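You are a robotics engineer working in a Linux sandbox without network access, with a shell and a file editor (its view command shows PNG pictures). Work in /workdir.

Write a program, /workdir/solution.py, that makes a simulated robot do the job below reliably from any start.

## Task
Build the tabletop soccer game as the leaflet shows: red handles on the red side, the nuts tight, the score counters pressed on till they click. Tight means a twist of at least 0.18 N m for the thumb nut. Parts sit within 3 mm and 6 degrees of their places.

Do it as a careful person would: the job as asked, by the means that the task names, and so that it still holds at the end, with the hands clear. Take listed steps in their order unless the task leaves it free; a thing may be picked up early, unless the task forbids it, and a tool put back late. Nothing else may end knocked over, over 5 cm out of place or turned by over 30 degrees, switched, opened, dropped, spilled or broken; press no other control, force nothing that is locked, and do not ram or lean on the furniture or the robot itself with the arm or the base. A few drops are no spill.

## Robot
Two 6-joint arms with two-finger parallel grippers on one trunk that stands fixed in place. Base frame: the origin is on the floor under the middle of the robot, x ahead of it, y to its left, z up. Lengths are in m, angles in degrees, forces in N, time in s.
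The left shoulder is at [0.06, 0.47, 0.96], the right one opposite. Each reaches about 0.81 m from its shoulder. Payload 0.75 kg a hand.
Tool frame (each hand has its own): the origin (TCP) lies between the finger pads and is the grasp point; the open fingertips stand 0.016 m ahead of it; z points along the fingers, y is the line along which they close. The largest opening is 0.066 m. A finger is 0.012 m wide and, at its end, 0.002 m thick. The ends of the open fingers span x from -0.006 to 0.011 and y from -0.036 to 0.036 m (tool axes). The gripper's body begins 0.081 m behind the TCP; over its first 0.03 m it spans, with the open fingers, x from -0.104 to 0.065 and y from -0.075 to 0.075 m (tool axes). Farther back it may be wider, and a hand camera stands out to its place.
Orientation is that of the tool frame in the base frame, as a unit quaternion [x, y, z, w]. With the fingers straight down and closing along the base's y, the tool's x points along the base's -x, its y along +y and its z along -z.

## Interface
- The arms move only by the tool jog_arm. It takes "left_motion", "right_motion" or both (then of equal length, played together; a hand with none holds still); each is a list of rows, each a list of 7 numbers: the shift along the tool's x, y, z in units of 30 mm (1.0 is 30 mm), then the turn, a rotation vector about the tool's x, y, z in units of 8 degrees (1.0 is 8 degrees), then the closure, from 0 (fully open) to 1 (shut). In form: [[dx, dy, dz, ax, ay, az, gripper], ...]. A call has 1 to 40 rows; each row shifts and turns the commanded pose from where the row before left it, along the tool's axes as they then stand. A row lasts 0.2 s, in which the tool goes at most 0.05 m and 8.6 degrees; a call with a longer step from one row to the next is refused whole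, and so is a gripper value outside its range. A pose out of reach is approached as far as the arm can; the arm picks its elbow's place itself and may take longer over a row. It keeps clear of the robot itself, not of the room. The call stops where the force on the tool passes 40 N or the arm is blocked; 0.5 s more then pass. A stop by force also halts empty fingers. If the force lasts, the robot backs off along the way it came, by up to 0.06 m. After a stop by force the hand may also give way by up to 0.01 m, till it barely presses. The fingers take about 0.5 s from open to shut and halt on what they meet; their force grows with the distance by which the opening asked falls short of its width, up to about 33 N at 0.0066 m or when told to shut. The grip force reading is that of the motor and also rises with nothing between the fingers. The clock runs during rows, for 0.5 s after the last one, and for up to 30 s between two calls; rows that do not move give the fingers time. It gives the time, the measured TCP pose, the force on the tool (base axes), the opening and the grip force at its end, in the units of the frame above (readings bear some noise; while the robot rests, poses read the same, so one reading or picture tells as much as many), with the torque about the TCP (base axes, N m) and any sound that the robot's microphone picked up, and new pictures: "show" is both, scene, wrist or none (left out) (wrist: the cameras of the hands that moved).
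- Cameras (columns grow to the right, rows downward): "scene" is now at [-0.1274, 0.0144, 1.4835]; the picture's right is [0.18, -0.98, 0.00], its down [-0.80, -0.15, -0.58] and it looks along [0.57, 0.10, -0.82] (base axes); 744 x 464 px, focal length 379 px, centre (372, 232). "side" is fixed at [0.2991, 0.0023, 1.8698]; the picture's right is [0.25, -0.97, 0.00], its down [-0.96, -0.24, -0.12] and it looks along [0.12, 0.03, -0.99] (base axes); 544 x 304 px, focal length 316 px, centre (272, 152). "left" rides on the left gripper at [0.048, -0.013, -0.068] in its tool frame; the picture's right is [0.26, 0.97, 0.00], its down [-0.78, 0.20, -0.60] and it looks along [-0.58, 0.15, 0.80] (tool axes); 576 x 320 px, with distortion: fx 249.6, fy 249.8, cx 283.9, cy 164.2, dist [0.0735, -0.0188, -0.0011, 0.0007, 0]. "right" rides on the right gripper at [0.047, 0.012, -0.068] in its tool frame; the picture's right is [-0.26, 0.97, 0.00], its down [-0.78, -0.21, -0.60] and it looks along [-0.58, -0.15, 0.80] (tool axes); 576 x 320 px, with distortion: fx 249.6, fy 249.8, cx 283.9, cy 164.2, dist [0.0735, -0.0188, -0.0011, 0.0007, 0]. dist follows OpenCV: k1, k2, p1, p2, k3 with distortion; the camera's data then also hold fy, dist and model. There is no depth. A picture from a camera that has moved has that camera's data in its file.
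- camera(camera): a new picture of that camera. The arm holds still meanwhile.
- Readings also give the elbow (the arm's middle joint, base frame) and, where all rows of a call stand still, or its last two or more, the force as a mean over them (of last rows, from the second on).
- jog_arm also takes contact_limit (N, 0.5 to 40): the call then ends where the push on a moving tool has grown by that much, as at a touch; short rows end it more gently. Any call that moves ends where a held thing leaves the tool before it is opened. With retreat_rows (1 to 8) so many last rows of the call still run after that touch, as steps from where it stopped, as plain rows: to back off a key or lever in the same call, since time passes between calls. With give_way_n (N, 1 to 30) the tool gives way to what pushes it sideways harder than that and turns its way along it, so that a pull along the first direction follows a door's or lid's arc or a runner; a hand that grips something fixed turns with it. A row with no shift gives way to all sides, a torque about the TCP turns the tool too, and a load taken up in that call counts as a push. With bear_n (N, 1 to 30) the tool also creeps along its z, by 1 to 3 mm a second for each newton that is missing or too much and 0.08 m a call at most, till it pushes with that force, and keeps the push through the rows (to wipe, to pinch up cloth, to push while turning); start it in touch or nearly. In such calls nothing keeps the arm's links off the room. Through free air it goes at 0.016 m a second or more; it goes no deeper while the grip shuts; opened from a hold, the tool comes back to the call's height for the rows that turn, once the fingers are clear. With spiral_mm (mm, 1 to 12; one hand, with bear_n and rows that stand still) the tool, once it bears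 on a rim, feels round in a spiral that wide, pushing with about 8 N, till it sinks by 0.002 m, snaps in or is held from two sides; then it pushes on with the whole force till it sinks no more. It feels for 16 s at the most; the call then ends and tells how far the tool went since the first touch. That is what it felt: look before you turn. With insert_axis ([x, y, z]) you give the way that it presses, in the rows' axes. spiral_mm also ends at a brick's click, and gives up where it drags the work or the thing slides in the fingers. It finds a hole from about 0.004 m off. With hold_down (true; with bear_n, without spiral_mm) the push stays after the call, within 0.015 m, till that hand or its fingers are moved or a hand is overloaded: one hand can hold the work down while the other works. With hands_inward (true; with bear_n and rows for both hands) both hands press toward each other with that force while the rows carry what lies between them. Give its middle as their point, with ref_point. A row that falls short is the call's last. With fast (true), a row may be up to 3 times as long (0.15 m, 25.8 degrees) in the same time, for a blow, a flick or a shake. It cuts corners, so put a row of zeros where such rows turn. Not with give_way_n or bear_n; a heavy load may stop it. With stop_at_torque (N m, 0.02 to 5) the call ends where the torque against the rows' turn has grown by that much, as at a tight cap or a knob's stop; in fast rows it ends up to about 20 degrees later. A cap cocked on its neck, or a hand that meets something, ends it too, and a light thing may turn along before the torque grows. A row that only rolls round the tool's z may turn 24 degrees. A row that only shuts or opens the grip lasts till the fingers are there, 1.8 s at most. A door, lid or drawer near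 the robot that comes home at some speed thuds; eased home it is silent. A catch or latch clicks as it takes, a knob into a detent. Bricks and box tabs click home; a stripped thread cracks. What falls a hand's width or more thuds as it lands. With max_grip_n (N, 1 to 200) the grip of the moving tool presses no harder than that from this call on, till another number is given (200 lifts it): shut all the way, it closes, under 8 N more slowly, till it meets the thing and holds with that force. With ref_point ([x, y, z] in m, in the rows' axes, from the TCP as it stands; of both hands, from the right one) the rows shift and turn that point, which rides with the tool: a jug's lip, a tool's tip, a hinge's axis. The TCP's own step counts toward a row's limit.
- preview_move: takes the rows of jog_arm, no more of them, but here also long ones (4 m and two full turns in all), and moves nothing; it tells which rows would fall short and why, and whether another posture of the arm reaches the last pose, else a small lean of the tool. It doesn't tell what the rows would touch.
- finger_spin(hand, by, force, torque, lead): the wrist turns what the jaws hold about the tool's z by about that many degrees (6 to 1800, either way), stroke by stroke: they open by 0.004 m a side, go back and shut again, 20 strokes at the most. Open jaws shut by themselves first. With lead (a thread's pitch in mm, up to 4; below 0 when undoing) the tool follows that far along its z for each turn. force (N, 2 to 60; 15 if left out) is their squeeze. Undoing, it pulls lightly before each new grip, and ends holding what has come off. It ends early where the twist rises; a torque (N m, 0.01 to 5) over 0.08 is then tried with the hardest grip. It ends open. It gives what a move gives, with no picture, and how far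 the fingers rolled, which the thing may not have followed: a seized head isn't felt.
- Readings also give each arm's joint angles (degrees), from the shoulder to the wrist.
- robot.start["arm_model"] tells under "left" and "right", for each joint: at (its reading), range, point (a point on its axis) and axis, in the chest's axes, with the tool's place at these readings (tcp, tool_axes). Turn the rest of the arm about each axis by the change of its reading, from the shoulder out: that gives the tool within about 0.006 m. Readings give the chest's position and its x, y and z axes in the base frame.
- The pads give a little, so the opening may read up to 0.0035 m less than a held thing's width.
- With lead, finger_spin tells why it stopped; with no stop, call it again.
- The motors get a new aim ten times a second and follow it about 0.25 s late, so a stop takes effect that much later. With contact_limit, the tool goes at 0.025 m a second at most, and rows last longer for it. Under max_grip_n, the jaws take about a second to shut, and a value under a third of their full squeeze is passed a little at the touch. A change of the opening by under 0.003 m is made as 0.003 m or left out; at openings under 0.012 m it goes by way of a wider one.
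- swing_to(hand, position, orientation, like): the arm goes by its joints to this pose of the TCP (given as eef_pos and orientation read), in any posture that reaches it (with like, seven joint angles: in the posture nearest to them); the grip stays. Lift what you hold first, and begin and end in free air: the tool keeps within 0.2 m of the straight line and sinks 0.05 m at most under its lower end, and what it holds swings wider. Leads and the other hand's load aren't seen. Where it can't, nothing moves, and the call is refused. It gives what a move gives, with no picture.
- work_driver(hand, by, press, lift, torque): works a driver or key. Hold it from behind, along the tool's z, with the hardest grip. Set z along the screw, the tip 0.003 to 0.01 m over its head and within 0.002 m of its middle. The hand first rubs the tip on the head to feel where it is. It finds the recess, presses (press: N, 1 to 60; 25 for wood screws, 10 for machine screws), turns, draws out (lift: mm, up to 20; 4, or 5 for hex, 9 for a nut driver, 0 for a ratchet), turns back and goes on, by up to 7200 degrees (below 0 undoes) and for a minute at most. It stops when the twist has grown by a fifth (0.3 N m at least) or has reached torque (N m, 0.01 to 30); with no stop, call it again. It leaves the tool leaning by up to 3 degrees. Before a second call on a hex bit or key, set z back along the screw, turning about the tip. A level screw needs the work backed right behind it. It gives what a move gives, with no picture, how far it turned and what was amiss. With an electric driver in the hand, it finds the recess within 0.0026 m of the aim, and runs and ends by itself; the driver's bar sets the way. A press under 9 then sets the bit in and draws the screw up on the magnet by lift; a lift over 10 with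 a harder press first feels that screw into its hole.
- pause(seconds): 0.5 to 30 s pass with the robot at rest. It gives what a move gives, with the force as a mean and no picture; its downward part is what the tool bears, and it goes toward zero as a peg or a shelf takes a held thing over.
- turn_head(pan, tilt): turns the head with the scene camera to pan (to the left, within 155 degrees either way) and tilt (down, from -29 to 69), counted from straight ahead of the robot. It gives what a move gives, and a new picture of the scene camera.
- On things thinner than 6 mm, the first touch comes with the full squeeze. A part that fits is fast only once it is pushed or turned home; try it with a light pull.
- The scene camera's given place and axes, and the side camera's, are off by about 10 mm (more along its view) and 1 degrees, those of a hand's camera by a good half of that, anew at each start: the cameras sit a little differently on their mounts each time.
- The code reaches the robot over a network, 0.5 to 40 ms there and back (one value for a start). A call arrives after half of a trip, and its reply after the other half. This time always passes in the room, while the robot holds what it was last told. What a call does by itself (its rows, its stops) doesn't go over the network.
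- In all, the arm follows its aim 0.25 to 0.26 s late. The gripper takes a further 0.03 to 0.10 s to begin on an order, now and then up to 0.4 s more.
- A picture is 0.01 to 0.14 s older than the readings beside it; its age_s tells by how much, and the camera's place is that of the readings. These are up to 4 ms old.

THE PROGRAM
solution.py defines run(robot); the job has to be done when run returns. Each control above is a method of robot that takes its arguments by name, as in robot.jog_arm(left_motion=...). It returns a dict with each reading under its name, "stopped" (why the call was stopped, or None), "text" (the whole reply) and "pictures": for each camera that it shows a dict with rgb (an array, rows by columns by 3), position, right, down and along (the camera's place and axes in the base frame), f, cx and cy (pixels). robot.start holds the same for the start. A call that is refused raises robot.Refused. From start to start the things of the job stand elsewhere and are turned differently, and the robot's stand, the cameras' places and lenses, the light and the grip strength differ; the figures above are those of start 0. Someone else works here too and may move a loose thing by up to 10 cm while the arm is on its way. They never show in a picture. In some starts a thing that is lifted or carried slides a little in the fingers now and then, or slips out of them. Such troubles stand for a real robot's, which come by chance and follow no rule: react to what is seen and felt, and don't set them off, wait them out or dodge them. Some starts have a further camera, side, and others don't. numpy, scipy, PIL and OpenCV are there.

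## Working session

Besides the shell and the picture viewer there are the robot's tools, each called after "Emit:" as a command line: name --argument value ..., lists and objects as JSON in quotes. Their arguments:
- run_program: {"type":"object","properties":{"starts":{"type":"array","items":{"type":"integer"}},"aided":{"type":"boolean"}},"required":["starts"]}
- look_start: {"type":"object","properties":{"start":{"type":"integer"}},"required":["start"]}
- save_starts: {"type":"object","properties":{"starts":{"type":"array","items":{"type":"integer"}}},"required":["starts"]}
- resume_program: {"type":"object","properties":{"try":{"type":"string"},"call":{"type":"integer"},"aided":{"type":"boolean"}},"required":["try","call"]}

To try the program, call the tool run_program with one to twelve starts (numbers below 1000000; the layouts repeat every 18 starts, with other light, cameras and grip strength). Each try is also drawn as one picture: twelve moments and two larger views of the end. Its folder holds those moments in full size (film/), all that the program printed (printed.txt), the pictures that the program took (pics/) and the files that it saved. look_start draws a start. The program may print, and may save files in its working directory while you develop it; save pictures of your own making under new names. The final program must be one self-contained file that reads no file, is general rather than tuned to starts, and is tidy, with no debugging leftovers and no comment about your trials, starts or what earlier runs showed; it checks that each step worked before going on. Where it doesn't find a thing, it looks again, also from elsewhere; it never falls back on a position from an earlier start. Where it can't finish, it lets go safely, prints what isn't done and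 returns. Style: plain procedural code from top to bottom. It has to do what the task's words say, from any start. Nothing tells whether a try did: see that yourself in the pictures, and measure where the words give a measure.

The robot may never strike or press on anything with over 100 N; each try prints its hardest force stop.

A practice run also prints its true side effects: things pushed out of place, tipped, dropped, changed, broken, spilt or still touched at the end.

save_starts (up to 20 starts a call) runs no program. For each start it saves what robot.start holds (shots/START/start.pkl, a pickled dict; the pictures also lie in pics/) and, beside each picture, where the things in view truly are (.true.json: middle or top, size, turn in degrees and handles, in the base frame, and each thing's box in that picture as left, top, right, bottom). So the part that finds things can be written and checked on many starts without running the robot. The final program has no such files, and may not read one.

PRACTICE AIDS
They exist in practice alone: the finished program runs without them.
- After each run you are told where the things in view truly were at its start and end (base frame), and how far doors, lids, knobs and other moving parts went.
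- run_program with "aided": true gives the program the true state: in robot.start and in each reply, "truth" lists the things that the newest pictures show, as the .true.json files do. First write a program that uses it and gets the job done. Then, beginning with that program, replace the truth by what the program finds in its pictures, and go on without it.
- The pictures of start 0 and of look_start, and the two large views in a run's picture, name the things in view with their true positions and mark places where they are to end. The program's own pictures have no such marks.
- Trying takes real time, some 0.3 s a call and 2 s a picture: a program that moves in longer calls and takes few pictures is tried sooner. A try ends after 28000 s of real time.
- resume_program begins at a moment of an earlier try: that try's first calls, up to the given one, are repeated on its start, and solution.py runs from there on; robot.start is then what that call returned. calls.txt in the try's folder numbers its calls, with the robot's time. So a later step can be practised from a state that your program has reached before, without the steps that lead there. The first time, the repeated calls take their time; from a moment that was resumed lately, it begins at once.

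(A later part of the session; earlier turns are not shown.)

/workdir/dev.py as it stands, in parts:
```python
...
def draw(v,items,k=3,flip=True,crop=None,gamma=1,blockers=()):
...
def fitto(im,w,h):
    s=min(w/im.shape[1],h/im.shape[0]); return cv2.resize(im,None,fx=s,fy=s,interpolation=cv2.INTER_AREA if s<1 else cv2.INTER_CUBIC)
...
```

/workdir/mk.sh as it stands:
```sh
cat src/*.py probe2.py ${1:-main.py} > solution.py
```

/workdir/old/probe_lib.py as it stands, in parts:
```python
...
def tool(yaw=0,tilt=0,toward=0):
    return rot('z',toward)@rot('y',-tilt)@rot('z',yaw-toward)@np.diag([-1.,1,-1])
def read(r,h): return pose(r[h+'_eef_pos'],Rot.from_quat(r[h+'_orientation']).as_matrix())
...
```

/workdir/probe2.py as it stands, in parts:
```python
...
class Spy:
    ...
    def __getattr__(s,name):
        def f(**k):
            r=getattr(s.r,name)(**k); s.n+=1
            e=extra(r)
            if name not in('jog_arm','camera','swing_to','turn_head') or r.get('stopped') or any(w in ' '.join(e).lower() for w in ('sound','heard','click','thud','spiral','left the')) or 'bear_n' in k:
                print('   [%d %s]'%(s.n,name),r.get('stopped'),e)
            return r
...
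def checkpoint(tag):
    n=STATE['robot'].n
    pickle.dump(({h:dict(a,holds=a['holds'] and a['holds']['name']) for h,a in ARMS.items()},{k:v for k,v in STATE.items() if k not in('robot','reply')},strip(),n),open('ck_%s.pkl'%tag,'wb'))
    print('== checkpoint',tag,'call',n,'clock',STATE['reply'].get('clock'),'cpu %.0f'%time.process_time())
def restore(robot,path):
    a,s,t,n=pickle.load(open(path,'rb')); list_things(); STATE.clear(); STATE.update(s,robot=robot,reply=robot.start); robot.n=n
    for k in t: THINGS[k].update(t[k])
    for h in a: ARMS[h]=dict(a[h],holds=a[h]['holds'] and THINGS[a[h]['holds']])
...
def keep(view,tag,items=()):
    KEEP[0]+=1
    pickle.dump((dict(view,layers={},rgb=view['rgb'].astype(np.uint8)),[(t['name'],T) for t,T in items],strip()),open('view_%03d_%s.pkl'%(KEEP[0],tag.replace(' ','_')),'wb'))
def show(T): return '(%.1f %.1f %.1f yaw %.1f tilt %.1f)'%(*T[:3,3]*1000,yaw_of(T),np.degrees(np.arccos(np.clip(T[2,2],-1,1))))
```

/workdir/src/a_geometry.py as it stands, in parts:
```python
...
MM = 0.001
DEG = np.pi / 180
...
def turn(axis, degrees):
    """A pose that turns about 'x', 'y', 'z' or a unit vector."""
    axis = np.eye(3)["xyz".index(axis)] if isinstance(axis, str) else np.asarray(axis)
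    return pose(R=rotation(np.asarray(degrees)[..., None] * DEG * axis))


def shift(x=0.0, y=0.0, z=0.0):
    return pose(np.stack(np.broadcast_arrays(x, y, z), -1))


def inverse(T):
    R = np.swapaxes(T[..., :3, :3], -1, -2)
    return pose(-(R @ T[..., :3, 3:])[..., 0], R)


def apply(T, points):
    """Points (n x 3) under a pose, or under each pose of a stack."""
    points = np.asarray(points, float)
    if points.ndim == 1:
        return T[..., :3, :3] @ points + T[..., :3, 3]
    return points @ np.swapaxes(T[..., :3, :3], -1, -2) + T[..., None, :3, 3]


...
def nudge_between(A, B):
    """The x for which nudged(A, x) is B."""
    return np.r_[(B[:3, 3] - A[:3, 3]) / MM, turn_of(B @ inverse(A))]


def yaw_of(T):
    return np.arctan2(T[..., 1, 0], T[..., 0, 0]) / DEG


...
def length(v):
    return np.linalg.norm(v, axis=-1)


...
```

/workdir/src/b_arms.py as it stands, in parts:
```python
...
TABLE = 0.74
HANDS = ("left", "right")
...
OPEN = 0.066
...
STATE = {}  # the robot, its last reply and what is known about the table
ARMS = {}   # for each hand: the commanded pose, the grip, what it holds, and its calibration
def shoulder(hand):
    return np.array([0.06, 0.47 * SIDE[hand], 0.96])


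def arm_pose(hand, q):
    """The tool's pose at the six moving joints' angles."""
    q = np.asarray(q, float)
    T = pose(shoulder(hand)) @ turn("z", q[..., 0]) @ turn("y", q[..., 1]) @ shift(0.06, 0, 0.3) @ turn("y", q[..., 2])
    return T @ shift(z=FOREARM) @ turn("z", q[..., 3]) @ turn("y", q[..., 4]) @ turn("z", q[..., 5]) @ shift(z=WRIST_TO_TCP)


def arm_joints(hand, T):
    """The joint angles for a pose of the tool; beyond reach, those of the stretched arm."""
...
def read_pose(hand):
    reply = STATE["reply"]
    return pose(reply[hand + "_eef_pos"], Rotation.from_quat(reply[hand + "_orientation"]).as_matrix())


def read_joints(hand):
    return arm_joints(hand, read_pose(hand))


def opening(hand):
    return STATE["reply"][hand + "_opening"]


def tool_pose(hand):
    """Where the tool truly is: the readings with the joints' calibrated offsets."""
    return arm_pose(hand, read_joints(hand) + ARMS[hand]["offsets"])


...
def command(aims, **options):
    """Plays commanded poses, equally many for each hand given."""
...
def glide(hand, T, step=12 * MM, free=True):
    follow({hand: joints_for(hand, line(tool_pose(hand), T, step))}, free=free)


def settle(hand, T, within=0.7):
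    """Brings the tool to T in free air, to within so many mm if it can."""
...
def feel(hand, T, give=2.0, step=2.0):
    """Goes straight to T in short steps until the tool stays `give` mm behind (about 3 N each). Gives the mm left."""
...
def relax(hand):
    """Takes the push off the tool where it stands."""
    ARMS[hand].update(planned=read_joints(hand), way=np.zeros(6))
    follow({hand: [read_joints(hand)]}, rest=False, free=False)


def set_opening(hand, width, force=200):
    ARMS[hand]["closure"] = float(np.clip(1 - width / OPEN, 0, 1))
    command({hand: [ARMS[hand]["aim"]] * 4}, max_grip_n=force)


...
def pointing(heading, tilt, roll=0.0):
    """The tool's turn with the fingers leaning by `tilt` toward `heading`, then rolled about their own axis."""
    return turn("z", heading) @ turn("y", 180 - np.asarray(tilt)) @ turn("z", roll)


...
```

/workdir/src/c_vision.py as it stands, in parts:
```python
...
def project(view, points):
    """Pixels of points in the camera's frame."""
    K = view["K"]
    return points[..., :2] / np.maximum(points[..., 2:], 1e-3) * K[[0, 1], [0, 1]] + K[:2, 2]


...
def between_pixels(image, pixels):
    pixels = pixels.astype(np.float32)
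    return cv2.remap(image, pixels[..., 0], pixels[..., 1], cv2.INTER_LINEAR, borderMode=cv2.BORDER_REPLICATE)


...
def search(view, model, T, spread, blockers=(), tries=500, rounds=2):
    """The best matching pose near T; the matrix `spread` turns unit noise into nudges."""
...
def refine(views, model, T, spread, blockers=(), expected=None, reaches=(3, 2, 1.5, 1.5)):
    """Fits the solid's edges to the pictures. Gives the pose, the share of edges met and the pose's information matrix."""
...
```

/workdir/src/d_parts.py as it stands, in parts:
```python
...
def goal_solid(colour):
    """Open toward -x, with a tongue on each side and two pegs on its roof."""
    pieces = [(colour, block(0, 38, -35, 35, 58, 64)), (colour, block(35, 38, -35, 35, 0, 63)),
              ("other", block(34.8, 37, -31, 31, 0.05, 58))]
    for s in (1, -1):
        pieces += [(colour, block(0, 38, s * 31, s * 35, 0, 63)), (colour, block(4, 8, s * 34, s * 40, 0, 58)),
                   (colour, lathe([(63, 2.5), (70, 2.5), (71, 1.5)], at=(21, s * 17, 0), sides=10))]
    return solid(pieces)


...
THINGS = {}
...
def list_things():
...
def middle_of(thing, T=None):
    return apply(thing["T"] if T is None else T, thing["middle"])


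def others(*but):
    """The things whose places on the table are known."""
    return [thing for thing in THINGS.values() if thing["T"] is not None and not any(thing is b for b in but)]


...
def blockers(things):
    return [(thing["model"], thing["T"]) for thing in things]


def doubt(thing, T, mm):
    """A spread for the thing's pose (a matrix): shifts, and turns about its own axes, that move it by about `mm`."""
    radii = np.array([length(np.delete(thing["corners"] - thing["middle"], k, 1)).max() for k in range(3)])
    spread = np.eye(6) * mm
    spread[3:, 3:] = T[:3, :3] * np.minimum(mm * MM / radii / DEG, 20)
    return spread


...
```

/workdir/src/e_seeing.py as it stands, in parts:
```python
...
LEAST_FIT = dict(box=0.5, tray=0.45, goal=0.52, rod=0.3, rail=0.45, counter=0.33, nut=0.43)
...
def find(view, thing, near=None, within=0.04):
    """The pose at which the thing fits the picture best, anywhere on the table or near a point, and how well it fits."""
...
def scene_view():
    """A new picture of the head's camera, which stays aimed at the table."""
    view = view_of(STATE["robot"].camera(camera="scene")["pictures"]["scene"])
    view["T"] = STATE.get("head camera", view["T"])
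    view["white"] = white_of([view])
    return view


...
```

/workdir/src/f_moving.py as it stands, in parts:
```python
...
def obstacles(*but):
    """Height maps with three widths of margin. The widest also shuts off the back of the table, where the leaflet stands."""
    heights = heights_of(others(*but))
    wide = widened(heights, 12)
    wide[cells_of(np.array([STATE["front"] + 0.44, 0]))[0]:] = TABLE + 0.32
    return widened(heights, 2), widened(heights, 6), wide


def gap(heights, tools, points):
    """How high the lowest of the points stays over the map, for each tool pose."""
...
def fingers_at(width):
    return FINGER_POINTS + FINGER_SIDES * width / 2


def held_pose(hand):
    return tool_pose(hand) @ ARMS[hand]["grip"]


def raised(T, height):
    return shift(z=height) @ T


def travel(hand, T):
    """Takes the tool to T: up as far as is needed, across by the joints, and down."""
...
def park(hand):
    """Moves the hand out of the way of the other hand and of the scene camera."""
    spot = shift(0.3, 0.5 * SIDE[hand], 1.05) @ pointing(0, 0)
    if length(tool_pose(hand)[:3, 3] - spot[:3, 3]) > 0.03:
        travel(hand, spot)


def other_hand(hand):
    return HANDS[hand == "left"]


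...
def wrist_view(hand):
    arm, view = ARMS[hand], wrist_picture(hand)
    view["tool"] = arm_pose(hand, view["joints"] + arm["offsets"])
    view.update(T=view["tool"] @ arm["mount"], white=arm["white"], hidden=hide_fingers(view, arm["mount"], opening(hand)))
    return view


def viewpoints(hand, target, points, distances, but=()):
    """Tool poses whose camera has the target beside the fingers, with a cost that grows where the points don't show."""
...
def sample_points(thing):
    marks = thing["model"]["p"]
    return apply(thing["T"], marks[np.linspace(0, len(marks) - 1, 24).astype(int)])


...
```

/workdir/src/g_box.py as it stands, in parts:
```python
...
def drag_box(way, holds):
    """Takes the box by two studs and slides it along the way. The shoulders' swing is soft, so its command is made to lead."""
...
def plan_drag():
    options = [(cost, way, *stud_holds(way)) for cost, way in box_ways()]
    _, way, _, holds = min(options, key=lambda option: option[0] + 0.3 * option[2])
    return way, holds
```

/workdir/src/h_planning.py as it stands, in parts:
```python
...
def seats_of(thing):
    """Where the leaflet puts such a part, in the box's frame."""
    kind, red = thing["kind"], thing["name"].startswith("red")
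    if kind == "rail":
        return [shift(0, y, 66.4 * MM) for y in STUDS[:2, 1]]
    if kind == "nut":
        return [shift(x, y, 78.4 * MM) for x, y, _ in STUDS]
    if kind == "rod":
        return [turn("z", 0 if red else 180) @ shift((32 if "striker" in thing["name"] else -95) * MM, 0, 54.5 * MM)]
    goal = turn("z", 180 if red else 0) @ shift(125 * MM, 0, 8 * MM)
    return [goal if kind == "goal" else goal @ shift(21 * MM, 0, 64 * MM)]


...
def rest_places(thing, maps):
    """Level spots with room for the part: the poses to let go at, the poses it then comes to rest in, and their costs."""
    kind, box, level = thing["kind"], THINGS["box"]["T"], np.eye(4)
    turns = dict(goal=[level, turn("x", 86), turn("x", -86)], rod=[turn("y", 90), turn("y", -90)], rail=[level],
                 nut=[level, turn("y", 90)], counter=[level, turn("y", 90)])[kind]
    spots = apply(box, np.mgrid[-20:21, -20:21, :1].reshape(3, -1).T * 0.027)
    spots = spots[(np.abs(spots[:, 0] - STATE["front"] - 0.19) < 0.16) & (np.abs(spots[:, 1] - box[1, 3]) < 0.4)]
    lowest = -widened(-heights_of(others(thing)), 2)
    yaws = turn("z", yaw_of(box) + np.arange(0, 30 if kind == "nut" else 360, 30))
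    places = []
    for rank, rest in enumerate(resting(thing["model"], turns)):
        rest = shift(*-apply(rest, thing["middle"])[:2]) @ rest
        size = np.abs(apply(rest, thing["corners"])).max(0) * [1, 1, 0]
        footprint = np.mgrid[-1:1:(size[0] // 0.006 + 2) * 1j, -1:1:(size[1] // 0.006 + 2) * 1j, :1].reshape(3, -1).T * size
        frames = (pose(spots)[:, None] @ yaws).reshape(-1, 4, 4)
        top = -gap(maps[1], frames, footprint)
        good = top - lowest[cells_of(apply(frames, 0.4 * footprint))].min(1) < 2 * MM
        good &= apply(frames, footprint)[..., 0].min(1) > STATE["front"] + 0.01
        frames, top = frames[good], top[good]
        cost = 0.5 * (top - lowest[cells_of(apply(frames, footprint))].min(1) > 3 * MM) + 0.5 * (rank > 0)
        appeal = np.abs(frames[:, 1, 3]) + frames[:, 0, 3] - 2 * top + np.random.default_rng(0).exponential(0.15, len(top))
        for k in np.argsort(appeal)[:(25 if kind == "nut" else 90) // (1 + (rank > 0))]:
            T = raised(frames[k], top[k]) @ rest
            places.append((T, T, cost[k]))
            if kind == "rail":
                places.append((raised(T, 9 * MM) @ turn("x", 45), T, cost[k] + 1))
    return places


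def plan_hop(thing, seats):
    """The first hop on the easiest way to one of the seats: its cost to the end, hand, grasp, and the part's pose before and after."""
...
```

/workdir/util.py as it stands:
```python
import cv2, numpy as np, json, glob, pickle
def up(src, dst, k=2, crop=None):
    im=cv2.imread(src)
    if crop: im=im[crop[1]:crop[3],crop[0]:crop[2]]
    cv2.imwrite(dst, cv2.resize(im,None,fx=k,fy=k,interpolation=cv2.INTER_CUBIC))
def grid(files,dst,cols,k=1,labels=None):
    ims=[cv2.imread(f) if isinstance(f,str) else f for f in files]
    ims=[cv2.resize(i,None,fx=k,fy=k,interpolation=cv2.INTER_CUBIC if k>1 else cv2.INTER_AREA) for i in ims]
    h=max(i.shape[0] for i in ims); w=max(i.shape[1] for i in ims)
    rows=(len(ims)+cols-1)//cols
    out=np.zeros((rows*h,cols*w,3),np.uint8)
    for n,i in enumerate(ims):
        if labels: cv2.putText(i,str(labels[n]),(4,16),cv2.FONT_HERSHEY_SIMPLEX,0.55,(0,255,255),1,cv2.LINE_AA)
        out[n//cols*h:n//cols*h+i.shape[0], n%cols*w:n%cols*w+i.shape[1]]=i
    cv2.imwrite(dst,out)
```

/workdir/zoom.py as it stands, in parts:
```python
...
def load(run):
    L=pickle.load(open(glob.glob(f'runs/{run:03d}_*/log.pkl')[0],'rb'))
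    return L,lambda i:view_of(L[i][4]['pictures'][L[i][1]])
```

```bash
cd /workdir && python3 - <<'EOF'
s=open('src/h_planning.py').read()
s=s.replace('''        good &= apply(frames, footprint)[..., 0].min(1) > STATE["front"] + 0.01
''','''        good &= apply(frames, footprint)[..., 0].min(1) > STATE["front"] + 0.01
        good &= (top < TABLE + 9 * MM) | ((np.abs(top - TABLE - 78.4 * MM) < MM) & (kind in ("nut", "counter")) & (rank == 0))
''')
open('src/h_planning.py','w').write(s)
s=open('src/d_parts.py').read()
s=s.replace('''    spread = np.eye(6) * mm
    spread[3:, 3:] = T[:3, :3] * np.minimum(mm * MM / radii / DEG, 20)
''','''    spread = np.eye(6) * mm
    spread[3:, 3:] = T[:3, :3] * np.minimum(mm * MM / radii / DEG, [20, 20, 0.1 if thing["kind"] == "nut" else 20])
''')
s=s.replace('''def others(*but):''','''def levelled(T):
    return shift(*T[:2, 3], TABLE) @ turn("z", yaw_of(T))


def others(*but):''')
open('src/d_parts.py','w').write(s)
EOF
cat > src/i_handling.py <<'EOF'


# ---------------------------------------------------------------- picking up and setting down

def measure(view, thing, T, spread, hiding):
    """The thing's pose near T by a close picture, how well it fits, and the share of its edges that are met."""
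    found, fit = search(view, thing["model"], T, spread, hiding)
    found, met, _ = refine([view], thing["model"], found, spread, hiding, expected=T)
    return found, fit, met


def look_for(hand, thing):
    """Takes a close look at where the thing was last seen. True if it is there."""
    size = length(thing["corners"] - thing["middle"]).max()
    set_opening(hand, OPEN)
    tools, cost = viewpoints(hand, middle_of(thing), sample_points(thing), 0.14 + 0.6 * size + np.array([0, 0.04, 0.08]), [thing])
    travel(hand, tools[cost.argmin()])
    view, hiding = wrist_view(hand), blockers(others(thing))
    starts = [thing["T"], find(view, thing, apply(thing["T"], thing["anchor"]), 0.03)[0]]
    results = [measure(view, thing, T, doubt(thing, T, mm), hiding) for T, mm in zip(starts, (6, 2)) if T is not None]
    T, fit, met = max(results, key=lambda result: result[1] + result[2])
    print("look", thing["name"], [(round(f, 2), round(m, 2)) for _, f, m in results], nudge_between(thing["T"], T).round(1), show(T))  # DEV
    keep(view, "look " + thing["name"], [(thing, T)])  # DEV
    thing["T"] = T
    return fit > LEAST_FIT[thing["kind"]]


def headroom(tool, width, least):
    """The tool's pose raised till the fingers are clear of everything."""
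    clearance = gap(obstacles()[1], tool[None], fingers_at(width))[0]
    return raised(tool, max(least, 0.008 - clearance))


def finger_room(thing, tool, width):
    """The opening at which the fingers pass the part and its neighbours best."""
    heights = obstacles(thing)[1]
    openings = np.minimum(width + np.array([0.02, 0.016, 0.012, 0.008]), OPEN)
    return max(openings, key=lambda opened: min(round(gap(heights, tool[None], fingers_at(opened))[0], 3), 0))


def pick(thing, hop):
    """Takes hold of the part and lifts it. True if it came along."""
    hand, grasp, width = hop["hand"], hop["grasp"], hop["width"]
    set_opening(hand, OPEN)
    travel(hand, headroom(hop["before"] @ grasp, OPEN, 0.025))
    view = wrist_view(hand)
    T, fit, met = measure(view, thing, hop["before"], doubt(thing, hop["before"], 2), blockers(others(thing)))
    print("hover", thing["name"], round(fit, 2), round(met, 2), nudge_between(hop["before"], T).round(1))  # DEV
    keep(view, "hover " + thing["name"], [(thing, T)])  # DEV
    thing["T"], tool = T, T @ grasp
    opened = finger_room(thing, tool, width)
    set_opening(hand, opened)
    settle(hand, headroom(tool, opened, 0.012), 1)
    glide(hand, raised(tool, 4 * MM), 5 * MM, free=False)
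    left = feel(hand, tool)
    print("  down", round(left, 1), nudge_between(tool, tool_pose(hand)).round(1))  # DEV
    ARMS[hand]["grip"] = inverse(tool_pose(hand)) @ T
    ARMS[hand]["grip"][1, 3] = inverse(grasp)[1, 3]
    set_opening(hand, 0)
    print("  shut", opening(hand), STATE["reply"][hand + "_ft_force"])  # DEV
    ARMS[hand]["holds"], thing["T"] = thing, None
    glide(hand, raised(tool_pose(hand), 0.025), 6 * MM)
    return abs(opening(hand) - width + 0.001) < 0.004


def look_in_hand(hand, view):
    """Measures how the part sits between the fingers."""
    arm, thing = ARMS[hand], ARMS[hand]["holds"]
    expected = view["tool"] @ arm["grip"]
    T, fit, met = measure(view, thing, expected, doubt(thing, expected, 2), ())
    print("  in hand", round(fit, 2), round(met, 2), nudge_between(arm["grip"], inverse(view["tool"]) @ T).round(1))  # DEV
    arm["grip"] = inverse(view["tool"]) @ T
    return fit


def let_go(hand, T):
    """Opens the fingers a little, so that the part stays at T, and draws them up."""
    arm, thing = ARMS[hand], ARMS[hand]["holds"]
    relax(hand)
    opened = finger_room(thing, tool_pose(hand), opening(hand))
    set_opening(hand, opened)
    arm["holds"], thing["T"] = None, T
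    glide(hand, headroom(tool_pose(hand), opened, 0.02), 6 * MM)


def set_down(hand, T):
    """Sets the part down at a resting place."""
    arm = ARMS[hand]
    travel(hand, raised(T @ inverse(arm["grip"]), 0.015))
    view = wrist_view(hand)
    look_in_hand(hand, view)
    keep(view, "rest " + arm["holds"]["name"], [(arm["holds"], view["tool"] @ arm["grip"])])  # DEV
    settle(hand, raised(T @ inverse(arm["grip"]), 5 * MM), 1)
    left = feel(hand, raised(T @ inverse(arm["grip"]), -4 * MM), give=1.2, step=1.5)
    print("  set down", round(left, 1))  # DEV
    let_go(hand, T)


# ---------------------------------------------------------------- fitting parts

ENTRY = dict(goal=58.4 * MM, rod=16 * MM, rail=22.1 * MM, nut=10.1 * MM, counter=7 * MM)


def line_up(hand, T):
    """Holds the part just over its seat, by pictures that show both. Gives the seat's pose as seen."""
    arm, thing, box = ARMS[hand], ARMS[hand]["holds"], THINGS["box"]
    seat, height = inverse(box["T"]) @ T, ENTRY[thing["kind"]]
    travel(hand, raised(T @ inverse(arm["grip"]), height + 0.012))
    for _ in range(2):
        view = wrist_view(hand)
        look_in_hand(hand, view)
        hiding = blockers([other for other in others(box) if other["fitted"]]) + [(thing["model"], view["tool"] @ arm["grip"])]
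        B, fit, met = measure(view, box, box["T"], np.diag([2, 2, 1.5, 0.3, 0.3, 0.6]), hiding)
        print("  box", round(fit, 2), round(met, 2), nudge_between(T, B @ seat).round(1))  # DEV
        keep(view, "line " + thing["name"], [(thing, view["tool"] @ arm["grip"]), (box, B)])  # DEV
        T = B @ seat
        settle(hand, raised(T @ inverse(arm["grip"]), height + 0.004), 0.5)
    print("  lined up", nudge_between(raised(T, height + 0.004), held_pose(hand)).round(1))  # DEV
    return T
EOF
cat >> probe2.py <<'EOF'
def used_seats(): return [inverse(THINGS['box']['T'])@t['T'] for t in others() if t['fitted']]
def free_seats(t): return [s for s in seats_of(t) if not any(length(middle_of(t,THINGS['box']['T']@s)-middle_of(o))<.01 for o in others() if o['fitted'] and o['kind']==t['kind'])]
def tiltof(T): return round(np.degrees(np.arccos(min(1,-T[2,2]))))
def bring(t,hand=None):
    """pick and relay until the part hangs over its seat"""
    for hop in range(4):
        hand=hand or min(HANDS,key=lambda h:length(middle_of(t)-shoulder(h)))
        park(other_hand(hand)); look_for(hand,t)
        p=plan_hop(t,free_seats(t)); hand=p['hand']
        print('plan',t['name'],hand,round(p['cost'],1),tiltof(p['before']@p['grasp']),tiltof(p['after']@p['grasp']),show(p['after']),p['seat'] is not None)
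        park(other_hand(hand))
        assert pick(t,p)
        if p['seat'] is not None: return hand,line_up(hand,p['after'])
        set_down(hand,p['after']); hand=other_hand(hand)
def movebox():
    box=THINGS['box']
    for k in range(3):
        way,holds=plan_drag()
        drag_box(way,holds)
        v=scene_view(); T,s,met=measure(v,box,box['T'],doubt(box,box['T'],6),()); print('want',show(way[-1]),'seen',show(T),s,met)
        box['T']=levelled(T)
        if len(holds['left'])==len(way): break
EOF
cat > m_x.py <<'EOF'
def run(robot):
    robot=Spy(robot)
    restore(robot,'/workdir/runs/012_start14/ck_cal.pkl')
    for n in ('board','rack'): THINGS[n]['T']=levelled(THINGS[n]['T'])
    movebox(); checkpoint('box')
    for n in ('blue goal','red goal'):
        t=THINGS[n]; hand,T=bring(t); checkpoint('over_'+n[0])
        left=feel(hand,raised(T@inverse(ARMS[hand]['grip']),ENTRY['goal']-.008),step=1.5); print('entry',left,nudge_between(T,held_pose(hand)),STATE['reply'][hand+'_ft_force'])
        if left>3: return
        left=feel(hand,raised(T@inverse(ARMS[hand]['grip']),-.003),step=4,give=3); print('down',left,nudge_between(T,held_pose(hand)),STATE['reply'][hand+'_ft_force'])
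        let_go(hand,T); t['fitted']=True
    checkpoint('goals')
EOF
sh mk.sh m_x.py
```

```text
(no output)
```

Emit:
resume_program --try "012_start14" --call 39

```text
start 14: the program crashed; ended at 341 s after 134 calls; force stops 0; side effects: none; picture: runs/016_start14/film.png
truly, at the start (base frame, m): soccer game box middle [0.445, 0.08, 0.784], turned -90.0 degrees; red keeper rod middle [0.413, 0.375, 0.787], turned -99.0 degrees; blue striker rod middle [0.43, 0.48, 0.787], turned -99.0 degrees; red striker rod middle [0.404, 0.32, 0.787], turned -99.0 degrees; blue keeper rod middle [0.421, 0.426, 0.787], turned -99.0 degrees; red goal middle [0.533, -0.221, 0.783], turned -18.0 degrees; top rail middle [0.435, -0.298, 0.762], turned 0.0 degrees; blue goal middle [0.429, -0.226, 0.783], turned 99.0 degrees; top rail middle [0.435, -0.352, 0.762], turned 0.0 degrees; red score counter middle [0.351, -0.126, 0.756], turned 101.0 degrees; thumb nut middle [0.57, -0.147, 0.755], turned -90.0 degrees; thumb nut middle [0.51, -0.147, 0.755], turned -90.0 degrees; blue score counter middle [0.291, -0.231, 0.756], turned -7.0 degrees; thumb nut middle [0.61, -0.303, 0.749], turned -121.0 degrees; thumb nut middle [0.335, -0.195, 0.755], turned -98.0 degrees; soccer parts board middle [0.435, -0.25, 0.748], turned -90.0 degrees
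truly, at the end (base frame, m): soccer game box middle [0.334, 0.087, 0.784], turned -92.0 degrees; red keeper rod middle [0.413, 0.375, 0.787], turned -99.0 degrees; blue striker rod middle [0.43, 0.48, 0.787], turned -99.0 degrees; red striker rod middle [0.404, 0.32, 0.787], turned -99.0 degrees; blue keeper rod middle [0.421, 0.426, 0.787], turned -99.0 degrees; red goal middle [0.342, -0.008, 0.784], turned 87.0 degrees; top rail middle [0.435, -0.298, 0.762], turned 0.0 degrees; blue goal middle [0.33, -0.058, 0.785], turned 89.0 degrees; top rail middle [0.435, -0.352, 0.762], turned 0.0 degrees; red score counter middle [0.351, -0.126, 0.756], turned 101.0 degrees; thumb nut middle [0.57, -0.147, 0.755], turned -90.0 degrees; thumb nut middle [0.51, -0.147, 0.755], turned -90.0 degrees; blue score counter middle [0.291, -0.231, 0.756], turned -11.0 degrees; thumb nut middle [0.61, -0.303, 0.749], turned -121.0 degrees; thumb nut middle [0.335, -0.195, 0.755], turned -98.0 degrees; soccer parts board middle [0.435, -0.25, 0.748], turned -90.0 degrees
 0.  -0.3 -0.1]
  shut 0.0371 [-3.3, -1.5, 3.6]
  in hand 0.83 0.79 [-0.9 -0.9 -0.2  0.8 -0.2  0.1]
  box 0.86 0.99 [ 0.7 -0.1  0.2 -0.  -0.2 -0.2]
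  in hand 0.81 0.8 [-0.  0.  0. -0. -0. -0.]
  box 0.88 0.98 [ 0.3 -0.  -0.   0.   0.   0. ]
  lined up [-0.8 -1.1 -1.4 -0.3  0.1  0.1]
== checkpoint over_b call 116 clock 252.5 cpu 9
entry 1.5549514326454508 [ 0.41  0.6  52.02 -0.03 -0.08  0.13] [2.4, 1.3, 2.5]
down 2.306652332546304 [ 1.18  0.16 -0.66  0.16 -0.21 -0.07] [2.1, 1.6, 8.9]
look red goal [(np.float32(0.86), np.float64(0.81)), (np.float32(0.86), np.float64(0.85))] [ 5.8 -0.6 -5.4 -1.6 -2.2  1.3] (555.7 -223.8 744.3 yaw 163.0 tilt 0.4)
plan red goal right 2.5 0 0 (297.9 7.9 812.0 yaw 179.0 tilt 0.0) False
hover red goal 0.72 0.65 [-1.5  1.1 -1.2  1.1  0.5 -0.5]
  down -3.6 [ 3.   1.3  2.6  0.4 -0.6 -0.2]
  shut 0.0371 [4.6, 2.2, -0.1]
  in hand 0.78 0.55 [ 0.9 -0.3 -1.3  0.1  1.3  1.2]
  set down -1.8
look red goal [(np.float32(0.23), np.float64(0.33)), (np.float32(0.6), np.float64(0.52))] [ 75.3   5.4 -13.3 -66.4 -72.4  60.5] (373.2 13.3 798.7 yaw -92.5 tilt 92.1)
plan red goal left 3.0 53 40 (336.6 213.3 748.0 yaw 89.0 tilt 0.0) True
Traceback (most recent call last):
  File "solution.py", line 1532, in run
    t=THINGS[n]; hand,T=bring(t); checkpoint('over_'+n[0])
                        ~~~~~^^^
  File "solution.py", line 1515, in bring
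    assert pick(t,p)
           ~~~~^^^^^
  File "solution.py", line 1399, in pick
    travel(hand, headroom(hop["before"] @ grasp, OPEN, 0.025))
    ~~~~~~^^^^^^^^^^^^^^^^^^^^^^^^^^^^^^^^^^^^^^^^^^^^^^^^^^^^
  File "solution.py", line 995, in travel
    follow({hand: np.vstack([joints_for(hand, line(here, A, 0.02)), across - arm["offsets"], joints_for(hand, line(B, T, 0.02))])})
    ~~~~~~^^^^^^^^^^^^^^^^^^^^^^^^^^^^^^^^^^^^^^^^^^^^^^^^^^^^^^^^^^^^^^^^^^^^^^^^^^^^^^^^^^^^^^^^^^^^^^^^^^^^^^^^^^^^^^^^^^^^^^^^^
  File "solution.py", line 273, in follow
    command({hand: commands_for(hand, path, rest) for hand, path in paths.items()})
    ~~~~~~~^^^^^^^^^^^^^^^^^^^^^^^^^^^^^^^^^^^^^^^^^^^^^^^^^^^^^^^^^^^^^^^^^^^^^^^^
  File "solution.py", line 264, in command
    raise RuntimeError("the arm was stopped: %s" % (reply["stopped"] or "a row fell short"))
RuntimeError: the arm was stopped: a row fell short
```

```bash
cd /workdir && head -14 runs/016_start14/printed.txt; cat > vv.py <<'EOF'
from dev import *
list_things()
fs=[f for a in sys.argv[2:] for f in sorted(glob.glob('runs/%s*/view_%s*.pkl'%(sys.argv[1],a if not a.isdigit() else '%03d'%int(a))))]
ims=[]
for f in fs:
    v,items,st=pickle.load(open(f,'rb')); v['rgb']=v['rgb'].astype(np.float32)
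    im=draw(v,[(THINGS[n]['model'],T) for n,T in items],2,gamma=.75); im=fitto(im,int(os.environ.get('W',640)),1000)
    cv2.putText(im,os.path.basename(f)[5:-4],(5,18),0,.6,(0,255,0),2); ims.append(im)
grid(ims,'v/v.png',int(os.environ.get('C',2)))
EOF
python3 vv.py 016 1 2 4 8
```

```text
want (333.0 90.0 740.0 yaw -90.0 tilt 0.0) seen (334.3 88.3 741.7 yaw -91.0 tilt 0.3) 0.6753959 0.8295454545454546
== checkpoint box call 88 clock 202.7 cpu 6
look blue goal [(np.float32(0.87), np.float64(0.8)), (np.float32(0.84), np.float64(0.74))] [ 4.9  0.1 -8.9  0.6  0.4 -0.8] (430.0 -204.8 745.6 yaw -80.3 tilt 0.1)
plan blue goal right 0.0 0 0 (332.1 -36.7 748.0 yaw -91.0 tilt 0.0) True
hover blue goal 0.83 0.82 [0.5 0.4 0.2 0.2 0.1 0.1]
  down 1.4 [ 1.4  0.6  1.1  0.  -0.3 -0.1]
  shut 0.0371 [-3.3, -1.5, 3.6]
  in hand 0.83 0.79 [-0.9 -0.9 -0.2  0.8 -0.2  0.1]
  box 0.86 0.99 [ 0.7 -0.1  0.2 -0.  -0.2 -0.2]
  in hand 0.81 0.8 [-0.  0.  0. -0. -0. -0.]
  box 0.88 0.98 [ 0.3 -0.  -0.   0.   0.   0. ]
  lined up [-0.8 -1.1 -1.4 -0.3  0.1  0.1]
== checkpoint over_b call 116 clock 252.5 cpu 9
entry 1.5549514326454508 [ 0.41  0.6  52.02 -0.03 -0.08  0.13] [2.4, 1.3, 2.5]
```

View /workdir/v/v.png

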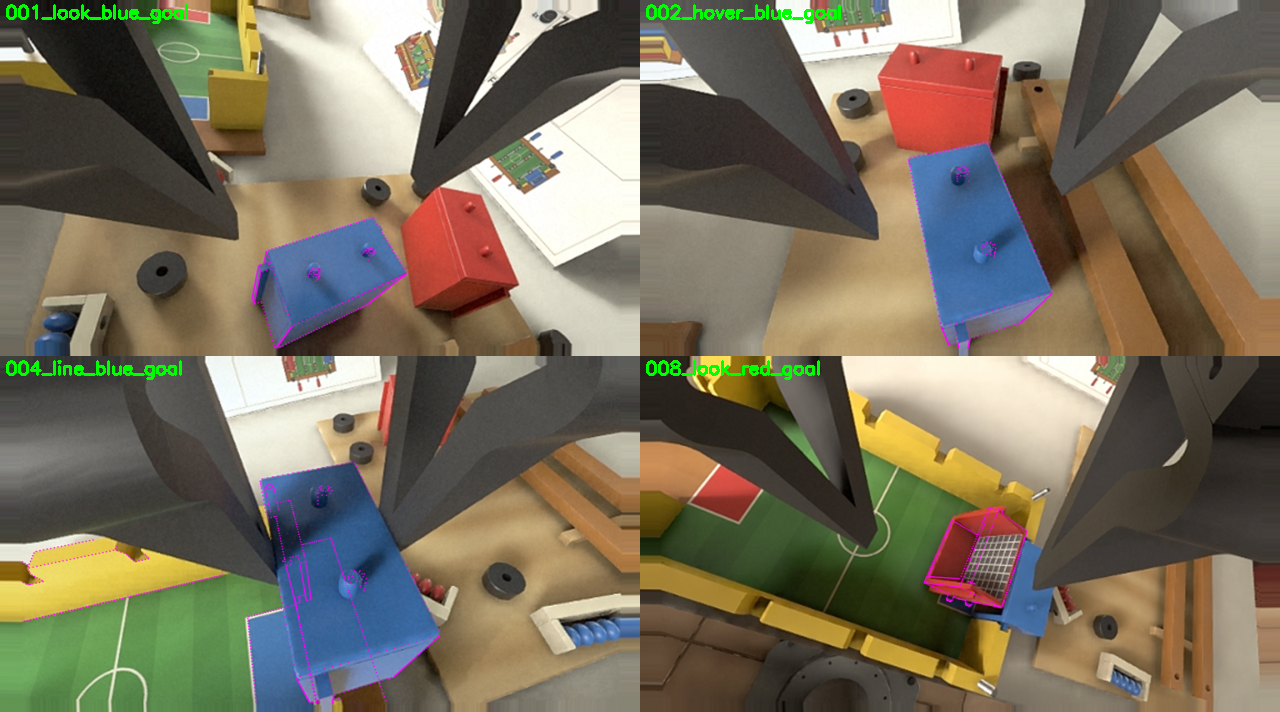

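```bash
cd /workdir && cat > t.py <<'EOF'
from dev import *
list_things()
ims=[]
for f in ['003','005','007']:
  for g in glob.glob('runs/016_start14/view_%s*'%f):
    v,items,st=pickle.load(open(g,'rb')); v['rgb']=v['rgb'].astype(np.float32); n,T=items[0]
    # rectified roof plane at z=64 and peg top z=71
    for z in (64,):
        P=np.moveaxis(np.mgrid[-5:43:.1,-40:40:.1,z:z+1],0,-1)[:,:,0]*MM
        uv=project(v,apply(inverse(v['T'])@T,P.reshape(-1,3))).reshape(P.shape[:2]+(2,))
        im=(255*(between_pixels(v['rgb'],uv)/255)**.7)[:,:,::-1].astype(np.uint8).copy()
        for x in (0,19,38): im[int((x+5)*10),::4]=(255,255,255)
        for y in (-35,-17,17,35): im[::4,int((y+40)*10)]=(255,255,255)
        ims.append(cv2.resize(im,None,fx=.6,fy=.6))
grid(ims,'v/v.png',3)
EOF
python3 t.py; sed -i 's/    spots = apply(box, np.mgrid\[-20:21, -20:21, :1\].reshape(3, -1).T \* 0.027)/    spots = apply(box, np.mgrid[-20:21, -20:21, :1].reshape(3, -1).T * 0.027) * [1, 1, 0]/' src/h_planning.py
```

```text
(no output)
```

View /workdir/v/v.png

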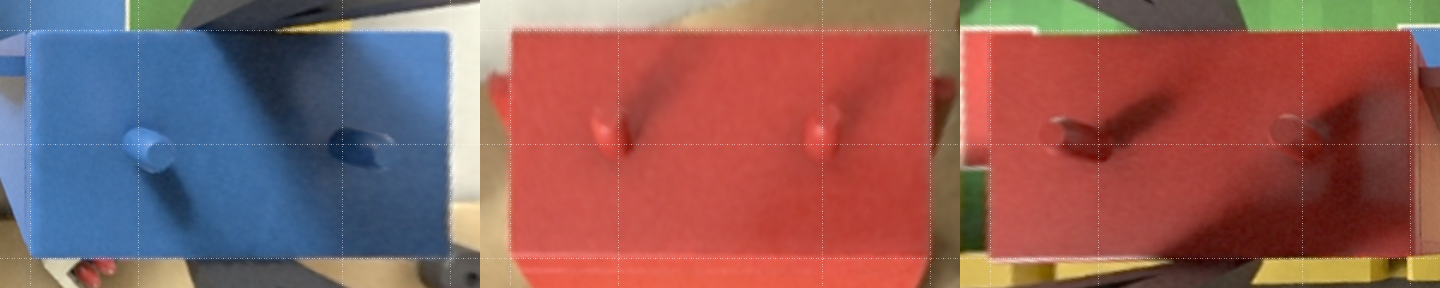

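```bash
cd /workdir && sed -i 's/lathe(\[(63, 2.5), (70, 2.5), (71, 1.5)\], at=(21, s \* 17, 0), sides=10)/lathe([(63, 3), (70.5, 3), (71, 2.5)], at=(19, s * 17, 0), sides=12)/' src/d_parts.py && sed -i 's/goal @ shift(21 \* MM, 0, 64 \* MM)/goal @ shift(19 * MM, 0, 64 * MM)/' src/h_planning.py && python3 - <<'EOF'
s=open('probe2.py').read()
s=s.replace("('sound','heard','click','thud','spiral','left the')","('sound','heard','click','thud','spiral','left the','short')")
open('probe2.py','w').write(s)
EOF
cat > m_x.py <<'EOF'
def run(robot):
    robot=Spy(robot)
    restore(robot,'/workdir/runs/016_start14/ck_box.pkl')
    h='right'; print(STATE['reply']['right_eef_pos'],STATE['reply']['right_orientation'],STATE['reply']['right_joint angles'])
    T=shift(.40,-.05,.88)@pointing(50,10,20); travel(h,T)
    c=arm_joints(h,ARMS[h]['aim']); log=[]
    def go(d,n=1):
        nonlocal c
        c=c+d; command({h:[arm_pose(h,c)]*n}); log.append((c.copy(),read_joints(h),read_pose(h),np.array(STATE['reply']['right_joint angles']),STATE['reply']['clock']))
    go(0)
    for s,n in ((1,10),(0,3),(-1,16),(0,3),(1,16)):
        for k in range(n): go(s*np.array([.06,.2,.15,.08,.08,.08]))
    for s in (-1,1,-1,1):
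        go(s*np.array([.6,2,1.5,.8,.8,.8])); go(0); go(0)
    pickle.dump(log,open('log.pkl','wb'))
EOF
sh mk.sh m_x.py
```

```text
(no output)
```

Emit:
resume_program --try "016_start14" --call 88

```text
start 14: the program ran to its end; ended at 253 s after 62 calls; force stops 0; side effects: none; picture: runs/017_start14/film.png
truly, at the start (base frame, m): soccer game box middle [0.445, 0.08, 0.784], turned -90.0 degrees; red keeper rod middle [0.413, 0.375, 0.787], turned -99.0 degrees; blue striker rod middle [0.43, 0.48, 0.787], turned -99.0 degrees; red striker rod middle [0.404, 0.32, 0.787], turned -99.0 degrees; blue keeper rod middle [0.421, 0.426, 0.787], turned -99.0 degrees; red goal middle [0.533, -0.221, 0.783], turned -18.0 degrees; top rail middle [0.435, -0.298, 0.762], turned 0.0 degrees; blue goal middle [0.429, -0.226, 0.783], turned 99.0 degrees; top rail middle [0.435, -0.352, 0.762], turned 0.0 degrees; red score counter middle [0.351, -0.126, 0.756], turned 101.0 degrees; thumb nut middle [0.57, -0.147, 0.755], turned -90.0 degrees; thumb nut middle [0.51, -0.147, 0.755], turned -90.0 degrees; blue score counter middle [0.291, -0.231, 0.756], turned -7.0 degrees; thumb nut middle [0.61, -0.303, 0.749], turned -121.0 degrees; thumb nut middle [0.335, -0.195, 0.755], turned -98.0 degrees; soccer parts board middle [0.435, -0.25, 0.748], turned -90.0 degrees
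truly, at the end (base frame, m): soccer game box middle [0.334, 0.086, 0.784], turned -92.0 degrees; red keeper rod middle [0.413, 0.375, 0.787], turned -99.0 degrees; blue striker rod middle [0.43, 0.48, 0.787], turned -99.0 degrees; red striker rod middle [0.404, 0.32, 0.787], turned -99.0 degrees; blue keeper rod middle [0.421, 0.426, 0.787], turned -99.0 degrees; red goal middle [0.533, -0.221, 0.783], turned -18.0 degrees; top rail middle [0.435, -0.298, 0.762], turned 0.0 degrees; blue goal middle [0.429, -0.226, 0.783], turned 99.0 degrees; top rail middle [0.435, -0.352, 0.762], turned 0.0 degrees; red score counter middle [0.351, -0.126, 0.756], turned 101.0 degrees; thumb nut middle [0.57, -0.147, 0.755], turned -90.0 degrees; thumb nut middle [0.51, -0.147, 0.755], turned -90.0 degrees; blue score counter middle [0.291, -0.231, 0.756], turned -7.0 degrees; thumb nut middle [0.61, -0.303, 0.749], turned -121.0 degrees; thumb nut middle [0.335, -0.195, 0.755], turned -98.0 degrees; soccer parts board middle [0.435, -0.25, 0.748], turned -90.0 degrees
[0.2938, -0.4962, 1.0504] [-0.004, 1.0, 0.017, -0.01] [-7.9, -22.5, 0.0, 114.4, 1.7, 89.6, -8.4]
```

```bash
cd /workdir && cat > t.py <<'EOF'
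from dev import *
L=pickle.load(open('runs/017_start14/log.pkl','rb'))
c=np.array([l[0] for l in L]); q=np.array([l[1] for l in L]); J=np.array([l[3] for l in L])[:,[0,1,3,4,5,6]]
print(q[0],J[0],np.diff([l[4] for l in L])[:3])
im=np.full((420,1260,3),255,np.uint8)
for j in range(6):
    ox,oy=(j%3)*420+210,(j//3)*210+105; k=[300,90,120,200,200,200][j]
    cc=c[:,j]-c[:,j].mean(); qq=q[:,j]-q[:,j].mean()
    P=np.c_[ox+cc*k*1.2,oy-qq*k*.7].astype(np.int32)
    cv2.polylines(im,[P[:49]],False,(255,0,0),1); cv2.polylines(im,[P[48:]],False,(0,0,255),1)
    for p in P: cv2.circle(im,tuple(p),2,(0,0,0),-1)
    cv2.putText(im,'j%d'%j,(ox-200,oy-80),0,.6,(0,0,0))
cv2.imwrite('v/v.png',im)
for k in list(range(0,61,1)):
    if k in (0,5,10,11,13,14,16,18,20,24,29,30,32,34,36,40,48) or k>48: print(k,(q[k]-c[k]).round(2),(q[k]-q[0]).round(2))
EOF
python3 t.py
```

```text
[49.76 34.47 73.8   2.25 63.46 19.63] [49.8 34.5 73.7  2.3 63.4 19.6] [0.7 0.8 0.7]
0 [-0.15  1.41  0.55  0.25  0.03 -0.02] [0. 0. 0. 0. 0. 0.]
5 [-0.18  0.36  0.36 -0.01 -0.03 -0.06] [ 0.28 -0.05  0.56  0.14  0.34  0.36]
10 [-0.24  0.26  0.04 -0.04 -0.07 -0.14] [0.51 0.85 0.99 0.51 0.7  0.69]
11 [-0.24  0.23  0.24 -0.04 -0.24 -0.14] [0.52 0.82 1.19 0.52 0.53 0.68]
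13 [-0.21  0.3   0.2  -0.07 -0.11 -0.1 ] [0.54 0.89 1.15 0.48 0.66 0.72]
14 [-0.14  0.47  0.44 -0.02  0.07 -0.  ] [0.55 0.86 1.24 0.45 0.76 0.74]
16 [-0.06  0.87  0.51  0.17  0.31  0.12] [0.51 0.86 1.01 0.48 0.84 0.7 ]
18 [-0.07  1.27  0.74  0.29 -0.12  0.15] [0.38 0.85 0.94 0.45 0.25 0.57]
20 [-0.01  1.74  0.55 -0.03  0.22  0.09] [ 0.33  0.92  0.45 -0.03  0.42  0.35]
24 [-0.02  2.48  0.49  0.13 -0.    0.08] [ 0.07  0.87 -0.21 -0.2  -0.12  0.02]
29 [-0.08  2.74  0.7   0.21 -0.02  0.12] [-0.28  0.12 -0.75 -0.52 -0.54 -0.33]
30 [-0.09  2.75  0.55  0.21  0.12  0.11] [-0.3   0.13 -0.9  -0.52 -0.39 -0.35]
32 [-0.08  2.66  0.52  0.14  0.14  0.12] [-0.29  0.04 -0.93 -0.59 -0.37 -0.33]
34 [-0.2   2.26  0.13 -0.02  0.06 -0.04] [-0.29  0.05 -1.02 -0.59 -0.29 -0.33]
36 [-0.27  1.76  0.35  0.02 -0.23 -0.2 ] [-0.23 -0.05 -0.5  -0.38 -0.42 -0.34]
40 [-0.23  0.89  0.14 -0.02 -0.25 -0.24] [ 0.04 -0.12 -0.11 -0.11 -0.12 -0.05]
48 [-0.23  0.47 -0.3   0.06  0.   -0.16] [0.52 1.06 0.65 0.61 0.77 0.66]
49 [-0.02  2.52  0.79  0.28  0.33 -0.03] [ 0.14  1.11  0.24  0.03  0.3  -0.  ]
50 [-0.04  2.51  0.69  0.17  0.1  -0.01] [ 0.12  1.1   0.14 -0.08  0.06  0.02]
51 [-0.05  2.42  0.81  0.2  -0.09 -0.04] [ 0.11  1.    0.27 -0.04 -0.13 -0.01]
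52 [-0.25  0.45  0.32  0.07 -0.6  -0.22] [0.5  1.04 1.27 0.63 0.17 0.6 ]
53 [-0.25  0.45  0.4   0.15 -0.58 -0.25] [0.5  1.04 1.35 0.7  0.19 0.57]
54 [-0.24  0.37  0.57  0.15 -0.67 -0.24] [0.52 0.95 1.52 0.7  0.1  0.58]
55 [0.18 2.44 0.84 0.21 0.11 0.19] [ 0.33  1.02  0.29 -0.03  0.08  0.21]
56 [0.15 2.4  0.84 0.14 0.06 0.19] [ 0.31  0.98  0.29 -0.1   0.02  0.21]
57 [ 0.14  2.36  0.84  0.07 -0.01  0.21] [ 0.3   0.95  0.29 -0.17 -0.04  0.23]
58 [-0.05  0.45  0.06 -0.13 -0.37 -0.04] [0.7  1.04 1.01 0.43 0.4  0.78]
59 [-0.03  0.52  0.1   0.01 -0.3   0.04] [0.73 1.11 1.05 0.57 0.47 0.87]
60 [ 0.02  0.54  0.1  -0.09 -0.26  0.13] [0.78 1.13 1.05 0.46 0.51 0.96]
```

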